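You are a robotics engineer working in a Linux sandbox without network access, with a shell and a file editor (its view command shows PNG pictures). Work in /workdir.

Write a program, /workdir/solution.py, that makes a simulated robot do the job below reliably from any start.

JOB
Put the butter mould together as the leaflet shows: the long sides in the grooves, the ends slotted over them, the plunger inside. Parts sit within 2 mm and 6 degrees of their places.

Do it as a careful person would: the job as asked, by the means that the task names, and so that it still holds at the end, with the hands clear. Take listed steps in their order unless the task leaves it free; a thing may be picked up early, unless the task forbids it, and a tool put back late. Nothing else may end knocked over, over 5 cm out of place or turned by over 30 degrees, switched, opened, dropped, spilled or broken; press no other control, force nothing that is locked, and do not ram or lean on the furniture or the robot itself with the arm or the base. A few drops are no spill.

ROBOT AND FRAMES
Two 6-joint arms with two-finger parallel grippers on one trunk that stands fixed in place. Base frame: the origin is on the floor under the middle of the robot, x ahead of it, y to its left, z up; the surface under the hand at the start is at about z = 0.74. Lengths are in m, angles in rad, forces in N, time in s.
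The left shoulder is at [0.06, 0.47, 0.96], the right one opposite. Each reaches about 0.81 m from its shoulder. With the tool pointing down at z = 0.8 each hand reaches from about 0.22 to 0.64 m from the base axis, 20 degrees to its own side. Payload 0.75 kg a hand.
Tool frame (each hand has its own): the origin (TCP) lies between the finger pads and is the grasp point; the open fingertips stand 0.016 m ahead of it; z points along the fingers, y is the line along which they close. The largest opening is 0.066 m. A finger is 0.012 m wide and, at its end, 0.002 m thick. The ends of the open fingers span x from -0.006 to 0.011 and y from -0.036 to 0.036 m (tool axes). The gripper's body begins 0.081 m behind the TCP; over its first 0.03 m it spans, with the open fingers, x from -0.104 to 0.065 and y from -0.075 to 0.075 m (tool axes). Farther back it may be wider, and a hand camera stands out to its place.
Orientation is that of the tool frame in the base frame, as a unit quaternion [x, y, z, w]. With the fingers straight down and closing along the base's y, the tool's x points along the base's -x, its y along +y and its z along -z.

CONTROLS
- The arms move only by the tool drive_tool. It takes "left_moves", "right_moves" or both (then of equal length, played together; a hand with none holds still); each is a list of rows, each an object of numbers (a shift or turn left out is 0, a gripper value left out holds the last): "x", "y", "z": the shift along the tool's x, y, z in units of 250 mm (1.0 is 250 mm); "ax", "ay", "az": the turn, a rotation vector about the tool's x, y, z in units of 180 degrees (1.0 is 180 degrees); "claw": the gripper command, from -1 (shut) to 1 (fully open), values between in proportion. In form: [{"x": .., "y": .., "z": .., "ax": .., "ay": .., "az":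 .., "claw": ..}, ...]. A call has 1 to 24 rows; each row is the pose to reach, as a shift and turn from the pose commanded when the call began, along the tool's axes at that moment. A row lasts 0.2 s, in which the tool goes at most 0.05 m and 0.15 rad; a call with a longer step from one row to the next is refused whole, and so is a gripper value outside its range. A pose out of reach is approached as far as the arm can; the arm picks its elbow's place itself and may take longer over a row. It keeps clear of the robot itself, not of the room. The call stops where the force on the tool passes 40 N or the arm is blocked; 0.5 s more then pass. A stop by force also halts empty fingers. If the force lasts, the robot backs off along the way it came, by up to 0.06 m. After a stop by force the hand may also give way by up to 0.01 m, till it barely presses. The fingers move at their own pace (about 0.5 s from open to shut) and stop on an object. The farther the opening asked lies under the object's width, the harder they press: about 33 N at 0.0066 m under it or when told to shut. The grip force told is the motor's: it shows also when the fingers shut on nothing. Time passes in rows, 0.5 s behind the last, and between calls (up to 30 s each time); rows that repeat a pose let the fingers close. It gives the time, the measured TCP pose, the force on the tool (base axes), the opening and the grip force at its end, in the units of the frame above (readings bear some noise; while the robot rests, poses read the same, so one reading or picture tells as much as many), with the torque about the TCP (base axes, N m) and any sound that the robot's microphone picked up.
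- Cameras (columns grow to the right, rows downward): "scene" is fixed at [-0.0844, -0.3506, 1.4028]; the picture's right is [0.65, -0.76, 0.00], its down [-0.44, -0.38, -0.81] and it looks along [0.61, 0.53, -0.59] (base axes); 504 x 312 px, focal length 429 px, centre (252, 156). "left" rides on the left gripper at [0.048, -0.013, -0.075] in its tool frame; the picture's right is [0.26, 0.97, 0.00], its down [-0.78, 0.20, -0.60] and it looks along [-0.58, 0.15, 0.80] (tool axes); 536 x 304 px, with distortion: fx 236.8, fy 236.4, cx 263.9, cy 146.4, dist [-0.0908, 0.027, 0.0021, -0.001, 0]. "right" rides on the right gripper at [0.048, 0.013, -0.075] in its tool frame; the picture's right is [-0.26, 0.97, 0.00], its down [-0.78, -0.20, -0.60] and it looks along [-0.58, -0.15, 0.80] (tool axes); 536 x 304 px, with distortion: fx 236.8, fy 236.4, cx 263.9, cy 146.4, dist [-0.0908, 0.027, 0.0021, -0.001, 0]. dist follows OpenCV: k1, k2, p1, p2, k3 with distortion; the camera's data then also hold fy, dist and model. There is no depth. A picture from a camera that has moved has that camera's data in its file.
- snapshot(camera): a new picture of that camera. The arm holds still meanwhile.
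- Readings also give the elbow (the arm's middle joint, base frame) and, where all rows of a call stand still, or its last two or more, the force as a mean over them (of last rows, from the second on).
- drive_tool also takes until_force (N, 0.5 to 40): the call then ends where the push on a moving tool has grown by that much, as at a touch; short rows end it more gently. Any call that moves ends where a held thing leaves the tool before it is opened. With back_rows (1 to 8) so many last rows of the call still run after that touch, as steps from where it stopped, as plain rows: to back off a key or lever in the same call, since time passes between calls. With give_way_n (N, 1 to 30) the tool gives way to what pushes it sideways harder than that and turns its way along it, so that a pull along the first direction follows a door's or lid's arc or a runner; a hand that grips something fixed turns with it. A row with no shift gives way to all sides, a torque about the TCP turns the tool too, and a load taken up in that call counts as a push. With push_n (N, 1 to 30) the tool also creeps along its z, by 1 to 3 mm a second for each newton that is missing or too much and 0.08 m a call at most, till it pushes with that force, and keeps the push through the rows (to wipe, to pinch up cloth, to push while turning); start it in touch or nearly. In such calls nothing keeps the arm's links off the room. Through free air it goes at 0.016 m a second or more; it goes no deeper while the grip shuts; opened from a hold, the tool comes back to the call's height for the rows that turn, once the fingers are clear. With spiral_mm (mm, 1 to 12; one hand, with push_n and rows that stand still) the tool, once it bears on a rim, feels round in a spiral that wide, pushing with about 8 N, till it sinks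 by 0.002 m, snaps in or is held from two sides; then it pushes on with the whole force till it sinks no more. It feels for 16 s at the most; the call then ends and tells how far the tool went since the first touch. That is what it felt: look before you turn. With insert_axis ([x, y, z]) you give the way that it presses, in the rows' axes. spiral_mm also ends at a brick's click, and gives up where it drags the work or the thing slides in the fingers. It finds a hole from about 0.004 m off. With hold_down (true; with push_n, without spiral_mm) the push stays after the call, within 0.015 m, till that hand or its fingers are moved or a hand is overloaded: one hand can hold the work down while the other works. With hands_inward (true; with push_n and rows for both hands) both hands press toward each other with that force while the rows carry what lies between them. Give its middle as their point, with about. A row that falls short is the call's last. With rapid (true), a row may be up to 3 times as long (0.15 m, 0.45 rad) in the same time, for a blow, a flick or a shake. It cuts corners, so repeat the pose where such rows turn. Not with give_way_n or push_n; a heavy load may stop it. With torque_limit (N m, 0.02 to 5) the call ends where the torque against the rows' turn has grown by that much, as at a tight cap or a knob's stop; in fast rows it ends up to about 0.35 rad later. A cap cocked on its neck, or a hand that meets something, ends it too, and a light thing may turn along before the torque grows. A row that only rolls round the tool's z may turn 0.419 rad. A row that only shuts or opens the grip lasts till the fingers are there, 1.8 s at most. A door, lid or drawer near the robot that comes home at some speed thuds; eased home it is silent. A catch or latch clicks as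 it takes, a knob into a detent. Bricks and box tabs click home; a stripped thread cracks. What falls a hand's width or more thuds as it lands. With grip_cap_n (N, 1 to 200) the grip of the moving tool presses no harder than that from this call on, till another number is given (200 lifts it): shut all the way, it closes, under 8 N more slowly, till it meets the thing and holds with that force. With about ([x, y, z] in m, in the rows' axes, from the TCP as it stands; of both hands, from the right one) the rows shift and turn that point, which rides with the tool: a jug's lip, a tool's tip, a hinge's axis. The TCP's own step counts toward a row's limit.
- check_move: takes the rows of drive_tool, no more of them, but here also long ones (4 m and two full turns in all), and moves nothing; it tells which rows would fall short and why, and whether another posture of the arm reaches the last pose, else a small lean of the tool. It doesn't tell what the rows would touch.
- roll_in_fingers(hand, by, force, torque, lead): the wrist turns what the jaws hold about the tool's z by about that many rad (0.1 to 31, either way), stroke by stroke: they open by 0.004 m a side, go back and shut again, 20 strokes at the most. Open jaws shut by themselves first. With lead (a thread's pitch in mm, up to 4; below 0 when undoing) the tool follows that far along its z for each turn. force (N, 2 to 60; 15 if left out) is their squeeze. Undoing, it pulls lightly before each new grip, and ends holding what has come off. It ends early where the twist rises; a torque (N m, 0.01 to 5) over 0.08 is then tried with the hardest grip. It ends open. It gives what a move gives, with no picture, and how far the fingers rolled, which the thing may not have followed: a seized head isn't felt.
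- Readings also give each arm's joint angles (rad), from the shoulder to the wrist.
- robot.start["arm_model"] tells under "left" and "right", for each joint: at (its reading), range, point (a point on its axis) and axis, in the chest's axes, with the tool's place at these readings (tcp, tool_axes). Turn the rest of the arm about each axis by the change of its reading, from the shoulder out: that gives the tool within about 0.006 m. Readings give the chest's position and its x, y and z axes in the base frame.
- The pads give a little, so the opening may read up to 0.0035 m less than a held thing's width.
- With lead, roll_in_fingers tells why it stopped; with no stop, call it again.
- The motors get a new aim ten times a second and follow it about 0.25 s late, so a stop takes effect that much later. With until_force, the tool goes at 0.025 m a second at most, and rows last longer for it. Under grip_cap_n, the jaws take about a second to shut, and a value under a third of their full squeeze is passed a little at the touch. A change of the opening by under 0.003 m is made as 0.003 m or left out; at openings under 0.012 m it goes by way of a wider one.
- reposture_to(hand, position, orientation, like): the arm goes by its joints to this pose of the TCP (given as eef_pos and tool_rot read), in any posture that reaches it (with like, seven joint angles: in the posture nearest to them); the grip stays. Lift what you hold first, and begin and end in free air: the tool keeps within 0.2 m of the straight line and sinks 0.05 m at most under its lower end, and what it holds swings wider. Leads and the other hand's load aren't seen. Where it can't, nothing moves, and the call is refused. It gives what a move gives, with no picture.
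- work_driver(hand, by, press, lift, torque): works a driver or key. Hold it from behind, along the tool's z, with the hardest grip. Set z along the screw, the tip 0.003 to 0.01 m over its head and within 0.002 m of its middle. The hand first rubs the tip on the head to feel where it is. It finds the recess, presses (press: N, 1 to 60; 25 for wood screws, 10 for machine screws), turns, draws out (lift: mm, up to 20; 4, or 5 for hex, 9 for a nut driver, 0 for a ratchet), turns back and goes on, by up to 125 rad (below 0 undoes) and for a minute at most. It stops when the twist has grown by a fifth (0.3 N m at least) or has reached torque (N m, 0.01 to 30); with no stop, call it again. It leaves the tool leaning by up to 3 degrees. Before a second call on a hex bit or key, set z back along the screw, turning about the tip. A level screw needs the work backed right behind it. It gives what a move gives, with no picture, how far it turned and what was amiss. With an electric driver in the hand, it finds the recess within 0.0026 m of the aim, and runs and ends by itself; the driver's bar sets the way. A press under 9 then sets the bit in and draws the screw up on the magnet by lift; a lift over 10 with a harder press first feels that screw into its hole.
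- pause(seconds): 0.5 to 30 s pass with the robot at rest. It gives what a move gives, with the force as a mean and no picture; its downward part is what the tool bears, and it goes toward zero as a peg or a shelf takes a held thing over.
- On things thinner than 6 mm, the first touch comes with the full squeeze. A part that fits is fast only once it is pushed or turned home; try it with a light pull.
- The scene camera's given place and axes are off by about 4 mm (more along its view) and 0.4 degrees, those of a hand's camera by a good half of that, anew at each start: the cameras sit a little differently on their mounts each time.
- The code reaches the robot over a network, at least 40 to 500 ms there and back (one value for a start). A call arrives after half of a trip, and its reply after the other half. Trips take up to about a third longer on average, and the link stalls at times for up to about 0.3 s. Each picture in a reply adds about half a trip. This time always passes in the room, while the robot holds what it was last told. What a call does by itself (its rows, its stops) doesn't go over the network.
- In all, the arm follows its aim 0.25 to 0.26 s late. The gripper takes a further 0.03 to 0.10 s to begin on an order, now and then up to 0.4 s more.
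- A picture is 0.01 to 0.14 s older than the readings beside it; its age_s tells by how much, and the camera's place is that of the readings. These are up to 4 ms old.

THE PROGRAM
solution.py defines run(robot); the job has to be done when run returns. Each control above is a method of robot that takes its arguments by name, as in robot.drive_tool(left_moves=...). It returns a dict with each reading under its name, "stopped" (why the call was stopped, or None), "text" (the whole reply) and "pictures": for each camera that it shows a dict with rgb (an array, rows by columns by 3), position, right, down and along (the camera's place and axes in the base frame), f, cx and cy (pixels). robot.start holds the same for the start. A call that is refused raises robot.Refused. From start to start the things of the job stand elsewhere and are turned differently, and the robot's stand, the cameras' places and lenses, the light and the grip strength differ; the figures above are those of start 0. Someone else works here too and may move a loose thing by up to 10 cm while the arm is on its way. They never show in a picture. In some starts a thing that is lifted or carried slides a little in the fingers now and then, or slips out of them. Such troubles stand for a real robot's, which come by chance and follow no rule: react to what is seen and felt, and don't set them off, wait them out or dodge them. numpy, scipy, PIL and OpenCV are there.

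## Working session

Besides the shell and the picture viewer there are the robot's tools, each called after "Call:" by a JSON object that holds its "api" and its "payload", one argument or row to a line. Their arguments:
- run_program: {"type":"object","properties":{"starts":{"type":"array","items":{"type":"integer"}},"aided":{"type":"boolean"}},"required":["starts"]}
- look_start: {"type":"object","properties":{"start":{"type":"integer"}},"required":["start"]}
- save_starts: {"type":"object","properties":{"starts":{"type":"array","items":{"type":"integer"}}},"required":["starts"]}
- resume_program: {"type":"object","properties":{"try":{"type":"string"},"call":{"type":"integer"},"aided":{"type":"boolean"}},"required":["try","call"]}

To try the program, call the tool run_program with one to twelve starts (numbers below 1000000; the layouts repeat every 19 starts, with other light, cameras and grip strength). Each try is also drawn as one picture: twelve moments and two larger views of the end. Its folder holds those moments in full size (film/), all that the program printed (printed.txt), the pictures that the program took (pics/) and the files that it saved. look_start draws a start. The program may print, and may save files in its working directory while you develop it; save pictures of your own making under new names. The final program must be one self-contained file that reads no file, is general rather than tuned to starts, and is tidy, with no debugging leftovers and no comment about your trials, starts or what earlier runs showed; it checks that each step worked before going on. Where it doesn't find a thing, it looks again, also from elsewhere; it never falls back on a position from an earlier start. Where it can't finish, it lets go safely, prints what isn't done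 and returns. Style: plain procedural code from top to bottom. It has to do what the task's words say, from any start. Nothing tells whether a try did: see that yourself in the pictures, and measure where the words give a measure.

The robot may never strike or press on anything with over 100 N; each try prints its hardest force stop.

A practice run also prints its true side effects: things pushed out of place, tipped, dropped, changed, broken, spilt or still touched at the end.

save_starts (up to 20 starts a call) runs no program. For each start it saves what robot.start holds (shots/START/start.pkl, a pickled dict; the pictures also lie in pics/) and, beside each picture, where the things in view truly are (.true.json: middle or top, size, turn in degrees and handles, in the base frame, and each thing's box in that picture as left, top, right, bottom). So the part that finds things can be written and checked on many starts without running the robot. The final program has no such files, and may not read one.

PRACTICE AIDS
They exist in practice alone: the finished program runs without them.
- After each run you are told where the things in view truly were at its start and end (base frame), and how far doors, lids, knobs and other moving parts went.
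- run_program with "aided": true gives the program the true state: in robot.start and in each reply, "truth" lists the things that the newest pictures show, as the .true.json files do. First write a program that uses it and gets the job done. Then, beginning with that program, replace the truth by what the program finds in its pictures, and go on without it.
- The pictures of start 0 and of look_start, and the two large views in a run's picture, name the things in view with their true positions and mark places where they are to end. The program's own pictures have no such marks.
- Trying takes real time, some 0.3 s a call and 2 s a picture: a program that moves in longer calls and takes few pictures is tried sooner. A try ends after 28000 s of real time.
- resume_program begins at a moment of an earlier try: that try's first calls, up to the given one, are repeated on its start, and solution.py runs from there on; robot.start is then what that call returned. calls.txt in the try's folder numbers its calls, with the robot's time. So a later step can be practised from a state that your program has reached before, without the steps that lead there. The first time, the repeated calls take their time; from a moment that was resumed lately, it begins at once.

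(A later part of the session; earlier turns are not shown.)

```bash
cd /workdir; cat src/p1.py src/p2.py
```

```text
"""Puts the butter mould together: long sides, ends, plunger.

The parts are found by colour and then measured by fitting their edges in the hand cameras' pictures. The same
measurements calibrate the arms. The left hand does all the fitting; what it can't reach is brought to it first.
Poses are 4x4 matrices in the robot's base frame. A part's frame has its origin in the middle of its underside,
x along its length and z up.
"""
from itertools import combinations, product

import cv2
import numpy as np
from numpy.linalg import inv, norm
from scipy.spatial import cKDTree
from scipy.spatial.transform import Rotation

MM = 0.001
DEG = np.pi / 180
TABLE_Z = 0.74


# ---------------------------------------------------------------- poses

def shift(x=0.0, y=0.0, z=0.0):
    pose = np.eye(4)
    pose[:3, 3] = x, y, z
    return pose


def turn(axis, angle):
    i, j = {"x": (1, 2), "y": (2, 0), "z": (0, 1)}[axis]
    pose = np.eye(4)
    pose[i, i] = pose[j, j] = np.cos(angle)
    pose[j, i] = np.sin(angle)
    pose[i, j] = -pose[j, i]
    return pose


def from_vector(vector):
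    """The pose of a shift and a rotation vector."""
    pose = shift(*vector[:3])
    pose[:3, :3] = Rotation.from_rotvec(vector[3:]).as_matrix()
    return pose


def to_vector(pose):
    return np.r_[pose[:3, 3], Rotation.from_matrix(pose[:3, :3]).as_rotvec()]


def carry(pose, points):
    return points @ pose[:3, :3].T + pose[:3, 3]


def on_table(x, y, yaw):
    return shift(x, y, TABLE_Z) @ turn("z", yaw)


def yaw_of(pose):
    return np.arctan2(pose[1, 0], pose[0, 0])


def wrap(angle, period=2 * np.pi):
    return (angle + period / 2) % period - period / 2


def apart(a, b):
    """Distance and angle between two poses."""
    vector = to_vector(inv(a) @ b)
    return norm(vector[:3]), norm(vector[3:])


def spread_of(*deviations):
    return np.diag(np.square(np.hstack(deviations)))


HALF_TURN = turn("z", np.pi)
ACROSS = turn("z", np.pi / 2)
POINT_DOWN = turn("x", np.pi)


# ---------------------------------------------------------------- shapes of the things

TABLE, WOOD, BLOCK, GROOVE = range(4)
THICK = 10 * MM
BASE_TOP = 22 * MM
GROOVE_Y, GROOVE_WIDTH, GROOVE_LENGTH, GROOVE_DEPTH = 33.1 * MM, 11.1 * MM, 152.5 * MM, 7 * MM
NOTCH_X = 55 * MM
LONG_LENGTH, LONG_HEIGHT = 149.6 * MM, 60 * MM
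END_LENGTH, END_HEIGHT = 112 * MM, 52.6 * MM
PLUNGER_LENGTH, PLUNGER_WIDTH, PLATE, STEM, KNOB = 99 * MM, 55 * MM, 11 * MM, 18 * MM, 29 * MM
RACK_Y, RACK_FLOOR = 28 * MM, 8 * MM


def box(x0, x1, y0, y1, z0, z1):
    return np.array([[x0, y0, z0], [x1, y1, z1]])


def corners(block):
    return np.array([[x, y, z] for x in block[:, 0] for y in block[:, 1] for z in block[:, 2]])


def box_edges(block):
    points = corners(block)
    return [(points[i], points[i + step]) for step in (1, 2, 4) for i in range(8) if not i & step]


def make_shape(edges, boxes, stuff):
    """A shape is points along its edges, for fitting, and boxes of some stuff, for what hides what."""
    points, tangents = [], []
    for a, b in edges:
        count = int(norm(b - a) / (MM if abs(norm(b - a) - THICK) < 1.05 * MM else 2 * MM))
        points += [a + (b - a) * i / count for i in range(1, count)]
        tangents += [(b - a) / norm(b - a)] * max(count - 1, 0)
    return {"points": np.array(points), "tangents": np.array(tangents), "boxes": np.array(boxes),
            "stuff": np.array(stuff)}


def join(*parts):
    """One shape out of (shape, pose) pairs that stand square to each other."""
    return {"points": np.vstack([carry(pose, shape["points"]) for shape, pose in parts]),
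            "tangents": np.vstack([shape["tangents"] @ pose[:3, :3].T for shape, pose in parts]),
            "boxes": np.vstack([np.sort(carry(pose, shape["boxes"]), axis=1) for shape, pose in parts]),
            "stuff": np.concatenate([shape["stuff"] for shape, _ in parts])}


def middle_of(shape):
    return (shape["boxes"][:, 0].min(0) + shape["boxes"][:, 1].max(0)) / 2


def heights(shape, pose):
    return carry(pose, np.vstack([corners(block) for block in shape["boxes"]]))[:, 2]


def resting(shape, turned, height=0.0):
    """The shape's pose when it is turned like this, with its middle over the origin and its foot at the height."""
    return shift(*-carry(turned, middle_of(shape))[:2], height - heights(shape, turned).min()) @ turned


def board_shape(length, height, notch_x, notches_up):
    """A board on its edge, with two chamfered notches."""
    half, gap, lead, floor, neck = length / 2, 5.55 * MM, 7.2 * MM, height - 26.8 * MM, height - 3 * MM
    outline = [(-half, 0), (half, 0), (half, height)]
    for x in (notch_x, -notch_x):
        outline += [(x + lead, height), (x + gap, neck), (x + gap, floor), (x - gap, floor), (x - gap, neck),
                    (x - lead, height)]
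    outline = np.array(outline + [(-half, height)])
    faces = [np.insert(outline, 1, y, axis=1) for y in (-THICK / 2, THICK / 2)]
    edges = [pair for face in faces for pair in zip(face, np.roll(face, 1, axis=0))] + list(zip(*faces))
    spans = [(-half, half, floor)]
    for side, top in ((gap, neck), (lead, height)):
        spans += [(-half, -notch_x - side, top), (side - notch_x, notch_x - side, top), (notch_x + side, half, top)]
    boxes = [box(x0, x1, -THICK / 2, THICK / 2, 0, top) for x0, x1, top in spans]
    shape = make_shape(edges, boxes, [WOOD] * len(boxes))
    return shape if notches_up else join((shape, shift(z=height) @ turn("x", np.pi)))


def base_shape(open_grooves):
    slab = box(-94.3 * MM, 94.3 * MM, -66.8 * MM, 66.8 * MM, 0, BASE_TOP)
    grooves = [box(-GROOVE_LENGTH / 2, GROOVE_LENGTH / 2, y - GROOVE_WIDTH / 2, y + GROOVE_WIDTH / 2,
                   BASE_TOP - MM, BASE_TOP + 0.02 * MM) for y in open_grooves]
    rims = [(a, b) for groove in grooves for a, b in box_edges(groove) if min(a[2], b[2]) > BASE_TOP]
    return make_shape(box_edges(slab) + rims, [slab] + grooves, [WOOD] + [GROOVE] * len(grooves))


def plunger_shape():
    plate = box(-PLUNGER_LENGTH / 2, PLUNGER_LENGTH / 2, -PLUNGER_WIDTH / 2, PLUNGER_WIDTH / 2, 0, PLATE)
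    boxes = [plate]
    for radius, z0, z1 in ((STEM / 2, PLATE, 67 * MM), (KNOB / 2, 67 * MM, 85 * MM)):
        for a, b in ((0.97, 0.35), (0.73, 0.73), (0.35, 0.97)):
            boxes.append(box(-a * radius, a * radius, -b * radius, b * radius, z0, z1))
    return make_shape(box_edges(plate), boxes, [WOOD] * len(boxes))


def block_shape():
    slab = box(-45 * MM, 45 * MM, -50 * MM, 50 * MM, 0, 20 * MM)
    return make_shape(box_edges(slab), [slab], [BLOCK])


SHAPES = {"long": board_shape(LONG_LENGTH, LONG_HEIGHT, NOTCH_X, True),
          "end": board_shape(END_LENGTH, END_HEIGHT, 33.5 * MM, False),
          "plunger": plunger_shape(),
          "block": block_shape()}

# The plunger's knob, a short cylinder with a domed top, as points on its surface.
KNOB_PROFILE = [(15, 66)] + [(15 * np.cos(angle), 79 + 8.5 * np.sin(angle)) for angle in np.arange(0, 80, 10) * DEG]
KNOB_POINTS = MM * np.array([(radius * np.cos(angle), radius * np.sin(angle), z)
                             for radius, z in KNOB_PROFILE for angle in np.arange(0, 360, 7.5) * DEG])

# One finger as convex hulls in the tool frame, y counted outward from its pad.
FINGER = [MM * np.array(hull) for hull in (
    [(8.3, 0.2, 16.6), (-1.9, 0.1, 15.7), (6, 2, 16), (-5.8, 2.5, 15.9), (-25.2, 6.6, -48.9), (16.4, 23, -28.5),
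     (2.8, 25.8, -24.8), (11.2, 1.3, -22.6)],
    [(17.3, 3.8, -43.8), (25, 6, -45), (27, 7, -52), (-5.6, 7.3, -45.9), (14, 25, -33), (18.1, 25, -34.2),
     (26.9, 25.8, -46.6), (27.2, 26, -52.4), (-13.5, 24.8, -38.4)],
    [(27, 7, -52), (27.7, 25.6, -53.3), (10.4, 3.2, -73.8), (12.5, 29.2, -65.3), (-24.6, 6.3, -50.5),
     (-7.3, 1.5, -71.4)])]
FINGERTIP = 16 * MM
FINGER_POINTS = np.vstack([np.linspace(a, b, 12) for hull in FINGER for a, b in combinations(hull, 2)])
BODY_POINTS = np.vstack([np.linspace(a, b, 25) for a, b in
                         combinations(corners(MM * box(-104, 65, -75, 75, -111, -81)), 2)])


def hand_points(tool, opening):
    fingers = [(FINGER_POINTS + [0, opening / 2, 0]) * [1, side, 1] for side in (1, -1)]
    return carry(tool, np.vstack(fingers + [BODY_POINTS]))


def inside(points, bodies):
    """Which of the points lie in one of the (shape, pose) bodies."""
    hit = np.zeros(len(points), bool)
    for shape, pose in bodies:
        local = carry(inv(pose), points)[:, None]
        hit |= ((local > shape["boxes"][:, 0] - MM) & (local < shape["boxes"][:, 1] + MM)).all(2).any(1)
    return hit


def collides(points, bodies):
    return points[:, 2].min() < TABLE_Z - 2 * MM or inside(points, bodies).any()


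# ---------------------------------------------------------------- pictures

def camera_pose(picture):
    pose = shift(*picture["position"])
    pose[:3, :3] = Rotation.from_matrix(np.array([picture[k] for k in ("right", "down", "along")]).T).as_matrix()
    return pose


def make_view(picture):
    """The picture without distortion, with its colours sorted into table, wood and draining block."""
    rgb = np.asarray(picture["rgb"], np.float32)
    focal, centre = picture["f"], np.array([picture["cx"], picture["cy"]]) - 0.5
    valid = np.ones(rgb.shape[:2], np.float32)
    if "dist" in picture:
        pad = np.array([32, 16])
        old = np.array([[focal, 0, centre[0]], [0, picture["fy"], centre[1]], [0, 0, 1]])
        centre = centre + pad
        new = np.array([[focal, 0, centre[0]], [0, focal, centre[1]], [0, 0, 1]])
        size = (rgb.shape[1] + 2 * int(pad[0]), rgb.shape[0] + 2 * int(pad[1]))
        maps = cv2.initUndistortRectifyMap(old, np.array(picture["dist"], float), None, new, size, cv2.CV_32FC1)
        rgb = np.clip(cv2.remap(rgb, *maps, cv2.INTER_CUBIC, borderMode=cv2.BORDER_REPLICATE), 0, 255)
        valid = cv2.remap(valid, *maps, cv2.INTER_NEAREST)
    smooth = cv2.GaussianBlur(rgb, (0, 0), 0.8) + 4
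    red, green, blue = smooth.transpose(2, 0, 1)
    greenish = (green ** 2 > 1.25 * red * blue) & (green > 0.92 * red) & (green > 50)
    table = np.median(smooth[greenish], axis=0) if greenish.sum() > 300 else np.array([112.0, 126.0, 98.0])
    level = np.log(smooth / table).astype(np.float32)
    light, warm, yellow = level.mean(2), level[..., 0] - level[..., 1], level[..., 1] - level[..., 2]
    block = (warm > 0.38) & (warm - 0.6 * yellow > 0.42) & (light < -0.25)
    soft = np.log((cv2.GaussianBlur(rgb, (0, 0), 0.6) + 20) / (table + 16))
    return {"focal": focal, "centre": centre, "valid": valid > 0, "light": light,
            "table": (abs(warm) < 0.11) & (yellow > -0.13) & (light > -1.0),
            "wood": (warm > 0.2) & (yellow > 0.03) & (light > -1.3) & ~block,
            "block": block,
            "linear": ((cv2.GaussianBlur(rgb, (0, 0), 0.5) / table) ** 2.2).astype(np.float32),
            "tones": np.dstack([soft.mean(2), 2.5 * (soft[..., 0] - soft[..., 1]),
                                soft[..., 1] - soft[..., 2]]).astype(np.float32)}


def project(view, points):
    return view["focal"] * points[..., :2] / np.maximum(points[..., 2:], 4 * MM) + view["centre"]


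def rays_of(view, pixels):
    return np.c_[(pixels - view["centre"]) / view["focal"], np.ones(len(pixels))]


def grow(mask, pixels):
    kernel = cv2.getStructuringElement(cv2.MORPH_ELLIPSE, (2 * pixels + 1,) * 2)
    return cv2.dilate(mask.astype(np.uint8), kernel) > 0


def fill_hull(canvas, pixels, value):
    hull = cv2.convexHull(np.round(np.clip(pixels, -4000, 4000) * 8).astype(np.int32))
    cv2.fillConvexPoly(canvas, hull, int(value), shift=3)


def draw_fingers(view, tool, opening, hulls=FINGER):
    """Where the fingers are in the picture; tool is in the camera's frame."""
    canvas = np.zeros(view["valid"].shape, np.uint8)
    for hull in hulls:
        for side in (1, -1):
            fill_hull(canvas, project(view, carry(tool, (hull + [0, opening / 2, 0]) * [1, side, 1])), 1)
    return canvas > 0


def hide_fingers(view, tool, opening, margin=4):
    plain = (view["wood"] & (view["light"] > -0.9)) | (view["table"] & (view["light"] > -0.5))
    fingers = grow(draw_fingers(view, tool, opening), margin) & ~plain
    view["valid"] = view["valid"] & ~grow(cv2.morphologyEx(fingers.astype(np.uint8), cv2.MORPH_OPEN, None), 1)


def find_camera_offset(view, mount, opening):
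    """How far the camera sits off its given place, across its view, from where the fingertips show."""
    dark = cv2.GaussianBlur(np.clip((-0.75 - view["light"]) * 4, -1, 1), (0, 0), 0.7)
    tips = np.arange(dark.shape[0])[:, None] < 0.62 * dark.shape[0]
    near = grow(draw_fingers(view, inv(mount), opening, FINGER[:1]), 25) & tips & view["valid"]

    def misfit(offset):
        mask = draw_fingers(view, inv(mount @ shift(*offset)), opening, FINGER[:2])
        rim = near & grow(~mask, 7)
        return 3 * (norm(offset) / MM) ** 2 + dark[rim & grow(mask, 7) & ~mask].sum() - dark[rim & mask].sum()

    best = np.zeros(2)
    for step, count in ((MM, 6), (0.25 * MM, 3)):
        best = min((best + step * (np.array(cell) - count) for cell in np.ndindex((2 * count + 1,) * 2)), key=misfit)
    return best


def draw_shape(view, shape, pose):
    """The shape's stuff in each pixel; pose is in the camera's frame."""
    canvas = np.zeros(view["valid"].shape, np.uint8)
    for i in np.argsort(shape["stuff"] != BLOCK, kind="stable"):
        points = carry(pose, corners(shape["boxes"][i]))
        if points[:, 2].min() > 10 * MM:
            fill_hull(canvas, project(view, points), shape["stuff"][i])
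    return canvas


def knob_outline(view, pose):
    """The plunger as a shape whose only edge is its knob's outline in this view."""
    pixels = project(view, carry(pose, KNOB_POINTS)).astype(np.float32)
    ring = KNOB_POINTS[cv2.convexHull(pixels, returnPoints=False)[:, 0]]
    tangents = np.roll(ring, -1, axis=0) - np.roll(ring, 1, axis=0)
    return {"points": ring, "tangents": tangents / norm(tangents, axis=1, keepdims=True),
            "boxes": SHAPES["plunger"]["boxes"][:1], "stuff": np.array([WOOD])}


def with_knob(view, shape, pose):
    """The plunger's shape with its knob's outline added: a plate that lies on its edge tells too little alone."""
    knob = knob_outline(view, pose)
    return dict(shape, **{key: np.vstack([shape[key], knob[key]]) for key in ("points", "tangents")})


def cast(rays, bodies):
    """Depth, stuff and face of what each ray of the camera meets first among the (shape, pose) bodies."""
    depth, stuff, face = np.full(len(rays), 9.0), np.full(len(rays), TABLE), np.zeros(len(rays), int)
    rows = np.arange(len(rays))
    for number, (shape, pose) in enumerate(bodies):
        way = rays @ pose[:3, :3]
        way[abs(way) < 1e-9] = 1e-9
        steps = (shape["boxes"] - inv(pose)[:3, 3])[:, :, None] / way
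        enter, leave = np.minimum(steps[:, 0], steps[:, 1]), np.maximum(steps[:, 0], steps[:, 1]).min(2)
        reach = enter.max(2)
        reach[(reach > leave) | (reach < 0)] = 9.0
        first = reach.argmin(0)
        closer = reach[first, rows] < depth
        depth[closer] = reach[first, rows][closer]
        stuff[closer] = shape["stuff"][first][closer]
        face[closer] = 1 + 3 * number + enter[first, rows].argmax(1)[closer]
    return depth, stuff, face


# ---------------------------------------------------------------- fitting a shape's edges

# How light, warmth and yellowness change across an edge from one stuff to another.
TONES = {TABLE: np.array([0, 0, 0]), WOOD: np.array([0, 1, 0.2]), BLOCK: np.array([-0.8, 1.1, 0]),
         GROOVE: np.array([-1.2, 0.7, -0.2])}


def edge_normals(view, points, tangents):
    along = project(view, points + 0.1 * MM * tangents) - project(view, points)
    length = norm(along, axis=1)
    return along[:, ::-1] * [1, -1] / (length[:, None] + 1e-12), length * 20


def visible_edges(view, shape, pose, others):
    """The edge points that show, the change of tone expected across each (0 if unknown) and their weights."""
    points = carry(pose, shape["points"])
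    pixels = project(view, points)
    height, width = view["valid"].shape
    chosen = np.flatnonzero((points[:, 2] > 0.02) & (pixels > 1).all(1) & (pixels < [width - 2, height - 2]).all(1))
    column, row = np.round(pixels[chosen]).astype(int).T
    chosen = chosen[~grow(~view["valid"], 2)[row, column]]
    bodies = [(shape, pose)] + others
    chosen = chosen[cast(rays_of(view, pixels[chosen]), bodies)[0] > points[chosen, 2] - 0.7 * MM]
    normals, spacing = edge_normals(view, points[chosen], shape["tangents"][chosen] @ pose[:3, :3].T)
    beside = [cast(rays_of(view, pixels[chosen] + step * normals), bodies) for step in (-3, -0.4, 0.4, 3)]
    stuff, face = np.array([hit[1] for hit in beside]), np.array([hit[2] for hit in beside])
    tones = np.array([TONES[k] for k in range(4)])
    change = tones[stuff[2]] - tones[stuff[1]]
    change /= norm(change, axis=1, keepdims=True) + 1e-9
    outline = stuff[1] != stuff[2]
    crowded = (stuff[0] != stuff[1]) | (stuff[2] != stuff[3])
    creased = (face[0] != face[1]) | (face[2] != face[3])
    weights = np.minimum(spacing / 3, 1) * np.where(outline, 1, 0.5)
    weights *= np.select([crowded | (creased & ~outline), creased], [0.15, 0.35], 1)
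    weights *= np.where((stuff[1] == WOOD) | (stuff[2] == WOOD), 1, 0.4)
    return chosen, change, weights


def match_edges(view, pixels, normals, change, reach):
    """How far along its normal each edge point finds an edge in the picture, and how clear that edge is."""
    steps = np.arange(-reach - 3.5, reach + 3.6, 0.5)
    line = pixels[:, None] + steps[:, None] * normals[:, None]
    sideways = normals[:, None, ::-1] * [1, -1]

    def profile(image):
        spots = [(line + k * sideways).astype(np.float32) for k in (-1, 0, 1)]
        return sum(cv2.remap(image, s[..., 0], s[..., 1], cv2.INTER_LINEAR, borderMode=cv2.BORDER_REPLICATE)
                   for s in spots) / 3

    tones = profile(view["tones"])
    slope = np.roll(tones, -2, 1) - np.roll(tones, 2, 1)
    signed = (slope * change[:, None]).sum(2)
    strength = np.where(change.any(1)[:, None], signed, norm(slope, axis=2))
    strength[profile((~view["valid"]).astype(np.float32)) > 0] = 0
    peaks = (strength >= np.roll(strength, 1, 1)) & (strength > np.roll(strength, -1, 1)) & (abs(steps) <= reach)
    merit = peaks * np.clip(strength, 0, 0.35) * np.exp(-0.5 * (steps / (0.7 * reach)) ** 2)
    rows, best = np.arange(len(pixels)), np.clip(merit.argmax(1), 7, len(steps) - 8)
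    # The place itself comes from linear light, in which blur doesn't shift an edge.
    window = best[:, None] + np.arange(-4, 5)
    colours = profile(view["linear"])[rows[:, None], window]
    rise = np.maximum((np.diff(colours, axis=1) * (colours[:, -1:] - colours[:, :1])).sum(2), 0) + 1e-12
    offset = (rise * (steps[window[:, 1:]] - 0.25)).sum(1) / rise.sum(1)
    return offset, np.clip((strength[rows, best] - 0.04) / 0.1, 0, 1) * (merit.max(1) > 0)


def fit_edges(view, shape, guess, spread, others, reaches=(10, 10, 7, 5, 4, 3, 2.5), start=None):
    """Fits the shape's pose in the camera's frame. spread is the guess's covariance, in the shape's own axes.
    In the result, "match" is the share of edges that agree; in "even" short edges count as much as long ones."""
    pose, prior = guess if start is None else start, inv(spread)
    for step, reach in enumerate(reaches):
        if step % 2 == 0:
            chosen, change, weights = visible_edges(view, shape, pose, others)
            if weights.sum() < 3:
                return {"pose": guess, "support": 0.0, "match": 0.0, "even": 0.0, "spread": spread}
        local = shape["points"][chosen]
        pixels = project(view, carry(pose, local))
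        normals, _ = edge_normals(view, carry(pose, local), shape["tangents"][chosen] @ pose[:3, :3].T)
        offset, clear = match_edges(view, pixels, normals, change, reach)
        found = pixels + offset[:, None] * normals
        for _ in range(3):
            points = carry(pose, local)
            error = ((project(view, points) - found) * normals).sum(1)
            pull = np.c_[normals, -(normals * points[:, :2]).sum(1) / points[:, 2]] * view["focal"] / points[:, 2:]
            pull = pull @ pose[:3, :3]
            jacobian = np.c_[pull, np.cross(local, pull)]
            trust = weights * clear / (1 + (error / (0.22 * reach)) ** 2)
            information = jacobian.T @ (jacobian * trust[:, None]) + prior
            gradient = jacobian.T @ (trust * error) + prior @ to_vector(inv(guess) @ pose)
            pose = pose @ from_vector(-np.linalg.solve(information, gradient))
    agrees = weights * (clear > 0.3) * (abs(error) < np.maximum(1, 0.45 * MM * view["focal"] / points[:, 2]))
    outline = weights * np.where(change.any(1), 1, 0.3)
    direction = abs(shape["tangents"][chosen]).argmax(1)
    even = outline / (np.bincount(direction, outline)[direction] + 5)
    return {"pose": pose, "support": agrees.sum(), "spread": inv(information),
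            "match": np.average(agrees > 0, weights=outline), "even": np.average(agrees > 0, weights=even)}


# ---------------------------------------------------------------- finding a shape by its colours

def colour_evidence(view, others):
    """Per stuff, how much each pixel speaks for it. Known wood tells nothing; a known block counts as table."""
    drawn = np.array([draw_shape(view, shape, pose) for shape, pose in others] + [np.zeros_like(view["valid"])])
    usable, backdrop = view["valid"] & np.isin(drawn, (TABLE, BLOCK)).all(0), (drawn == BLOCK).any(0)
    table, wood, block = (mask * usable.astype(np.float32) for mask in (
        view["table"] | (backdrop & ~view["wood"]), view["wood"], view["block"] & ~backdrop))
    pale = usable * (view["light"] > 0.1) * (1 - wood) * (1 - table)
    dark = usable * (view["light"] < -0.6) * (1 - table)
    return {TABLE: 0.6 * table - wood - block, WOOD: wood - table - pale - 0.4 * block,
            BLOCK: block + 0.3 * (dark - block) - table - pale - 0.4 * wood, GROOVE: dark - table - pale}


def slide_shape(view, evidence, shape, pose, reach):
    """Slides the shape's outline over the picture; gives the best score (1 at most) and its shift in pixels."""
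    drawn = draw_shape(view, shape, pose)
    if not drawn.any():
        return -1.0, np.zeros(2)
    border = int(np.clip(7 * MM * view["focal"] / pose[2, 3], 2, 9))
    x, y, width, height = cv2.boundingRect(drawn)
    x, y = x - border, y - border
    width, height = width + 2 * border, height + 2 * border
    drawn = np.pad(drawn, border)[y + border:y + border + height, x + border:x + border + width]
    total, pad = 0, reach + border
    for stuff, image in evidence.items():
        stencil = (grow(drawn, border) & (drawn == TABLE) if stuff == TABLE else drawn == stuff).astype(np.float32)
        if stencil.any():
            area = np.pad(image.astype(np.float32), pad)[y + border:, x + border:]
            total = total + cv2.matchTemplate(area[:height + 2 * reach, :width + 2 * reach], stencil, cv2.TM_CCORR)
    _, best, _, place = cv2.minMaxLoc(total)
    return best / (0.6 * grow(drawn, border).sum() + 0.4 * np.count_nonzero(drawn)), np.array(place) - reach


def drop_to_height(view, camera, pixels, height):
    rays = rays_of(view, np.atleast_2d(pixels)) @ camera[:3, :3].T
    return camera[:3, 3] + rays * ((height - camera[2, 3]) / np.minimum(rays[:, 2], -0.05))[:, None]


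def search_near(view, camera, evidence, shape, seed, yaws, reach):
    """The best (score, pose) of the shape, resting like seed and turned by one of the yaws, near the seed."""
    middle, best = carry(seed, middle_of(shape)), (-1.0, seed)
    for yaw in yaws:
        pose = shift(*middle) @ turn("z", yaw) @ shift(*-middle) @ seed
        score, moved = slide_shape(view, evidence, shape, inv(camera) @ pose, reach)
        if score > best[0]:
            pixel = project(view, carry(inv(camera), middle)) + moved
            best = (score, shift(*drop_to_height(view, camera, pixel, middle[2])[0] - middle) @ pose)
    return best


def search_table(view, camera, shape, others, rest=np.eye(4)):
    """Likely poses of the shape anywhere on the table, the best first. rest is how it lies there."""
    evidence = colour_evidence(view, others)
    things = (evidence[WOOD] > 0.5) | (evidence[BLOCK] > 0.5)
    things = cv2.morphologyEx(things.astype(np.uint8), cv2.MORPH_OPEN, np.ones((2, 2)))
    rows, columns = np.nonzero(things & grow(view["table"], 6))
    spots = drop_to_height(view, camera, np.c_[columns, rows], TABLE_Z + 0.02)[:, :2]
    spots = spots[(spots > [0.18, -0.6]).all(1) & (spots < [0.85, 0.9]).all(1)]
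    seeds = []
    while len(spots) > 15 and len(seeds) < 24:
        sample = spots[::len(spots) // 200 + 1]
        near = norm(sample[:, None] - spots, axis=2) < 0.06
        seeds.append(spots[near[near.sum(1).argmax()]].mean(0))
        spots = spots[norm(spots - seeds[-1], axis=1) > 0.07]
    found = []
    for x, y in seeds:
        seed = on_table(x, y, 0) @ rest
        scale = view["focal"] / norm(seed[:3, 3] - camera[:3, 3])
        found.append(search_near(view, camera, evidence, shape, seed, np.arange(0, 360, 15) * DEG,
                                 int(0.06 * scale) + 2) + (scale,))
    found = sorted(found, key=lambda item: -item[0])[:4]
    found = [search_near(view, camera, evidence, shape, pose, np.arange(-12, 13, 4) * DEG, int(0.015 * scale) + 2)
             for _, pose, scale in found]
    return sorted(found, key=lambda item: -item[0])


# ---------------------------------------------------------------- finding a shape by its edges, where colour fails

def stray_edges(view, others, count=8):
    """For each of so many directions, how near each pixel is to an edge of wood that nothing known accounts for."""
    across, down = (cv2.Sobel(view["tones"], cv2.CV_32F, *order) / 8 for order in ((1, 0), (0, 1)))
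    doubled, known = ((across + 1j * down) ** 2).sum(2), ~view["valid"]
    for i, (shape, pose) in enumerate(others):
        chosen = visible_edges(view, shape, pose, others[:i] + others[i + 1:])[0]
        column, row = np.round(project(view, carry(pose, shape["points"][chosen]))).astype(int).T
        known[row, column] = True
    weak = (abs(doubled) < 0.025 ** 2) | grow(known, 2) | ~grow(view["wood"], 2)
    blanks = [weak | (abs(wrap(np.angle(doubled) - 2 * np.pi * i / count)) > 0.6) for i in range(count)]
    gaps = np.array([cv2.distanceTransform(blank.astype(np.uint8), cv2.DIST_L2, 3) for blank in blanks])
    return np.exp(-np.minimum(gaps, 20) ** 2 / 8)


def scan_edges(view, camera, shape, others, rests, point):
    """Likely poses of the shape around the point, lying in one of these ways, the best first."""
    nearness, steps, found = stray_edges(view, others), np.arange(-110, 111, 5) * MM, []
    spots = np.array([(point[0] + x, point[1] + y, TABLE_Z) for x, y in product(steps, steps)])
    for rest, yaw in product(rests, np.arange(0, 360, 10) * DEG):
        turned = turn("z", yaw) @ rest
        pose = inv(camera) @ on_table(*point[:2], 0) @ turned
        points = carry(pose, shape["points"])
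        shown = np.flatnonzero(cast(points / points[:, 2:], [(shape, pose)])[0] > points[:, 2] - 0.7 * MM)[::5]
        normals, weights = edge_normals(view, points[shown], shape["tangents"][shown] @ pose[:3, :3].T)
        direction = np.round(np.arctan2(*normals.T[::-1]) * len(nearness) / np.pi).astype(int) % len(nearness)
        outline = carry(turned, shape["points"][shown]) @ camera[:3, :3]
        pixels = np.round(project(view, carry(inv(camera), spots)[:, None] + outline)).astype(int)
        column, row = np.clip(pixels, 0, np.array(nearness.shape[:0:-1]) - 1).transpose(2, 0, 1)
        scores = nearness[direction, row, column] @ weights / weights.sum()
        found.append((scores.max(), shift(*spots[scores.argmax()]) @ turned))
    return sorted(found, key=lambda item: -item[0])
```

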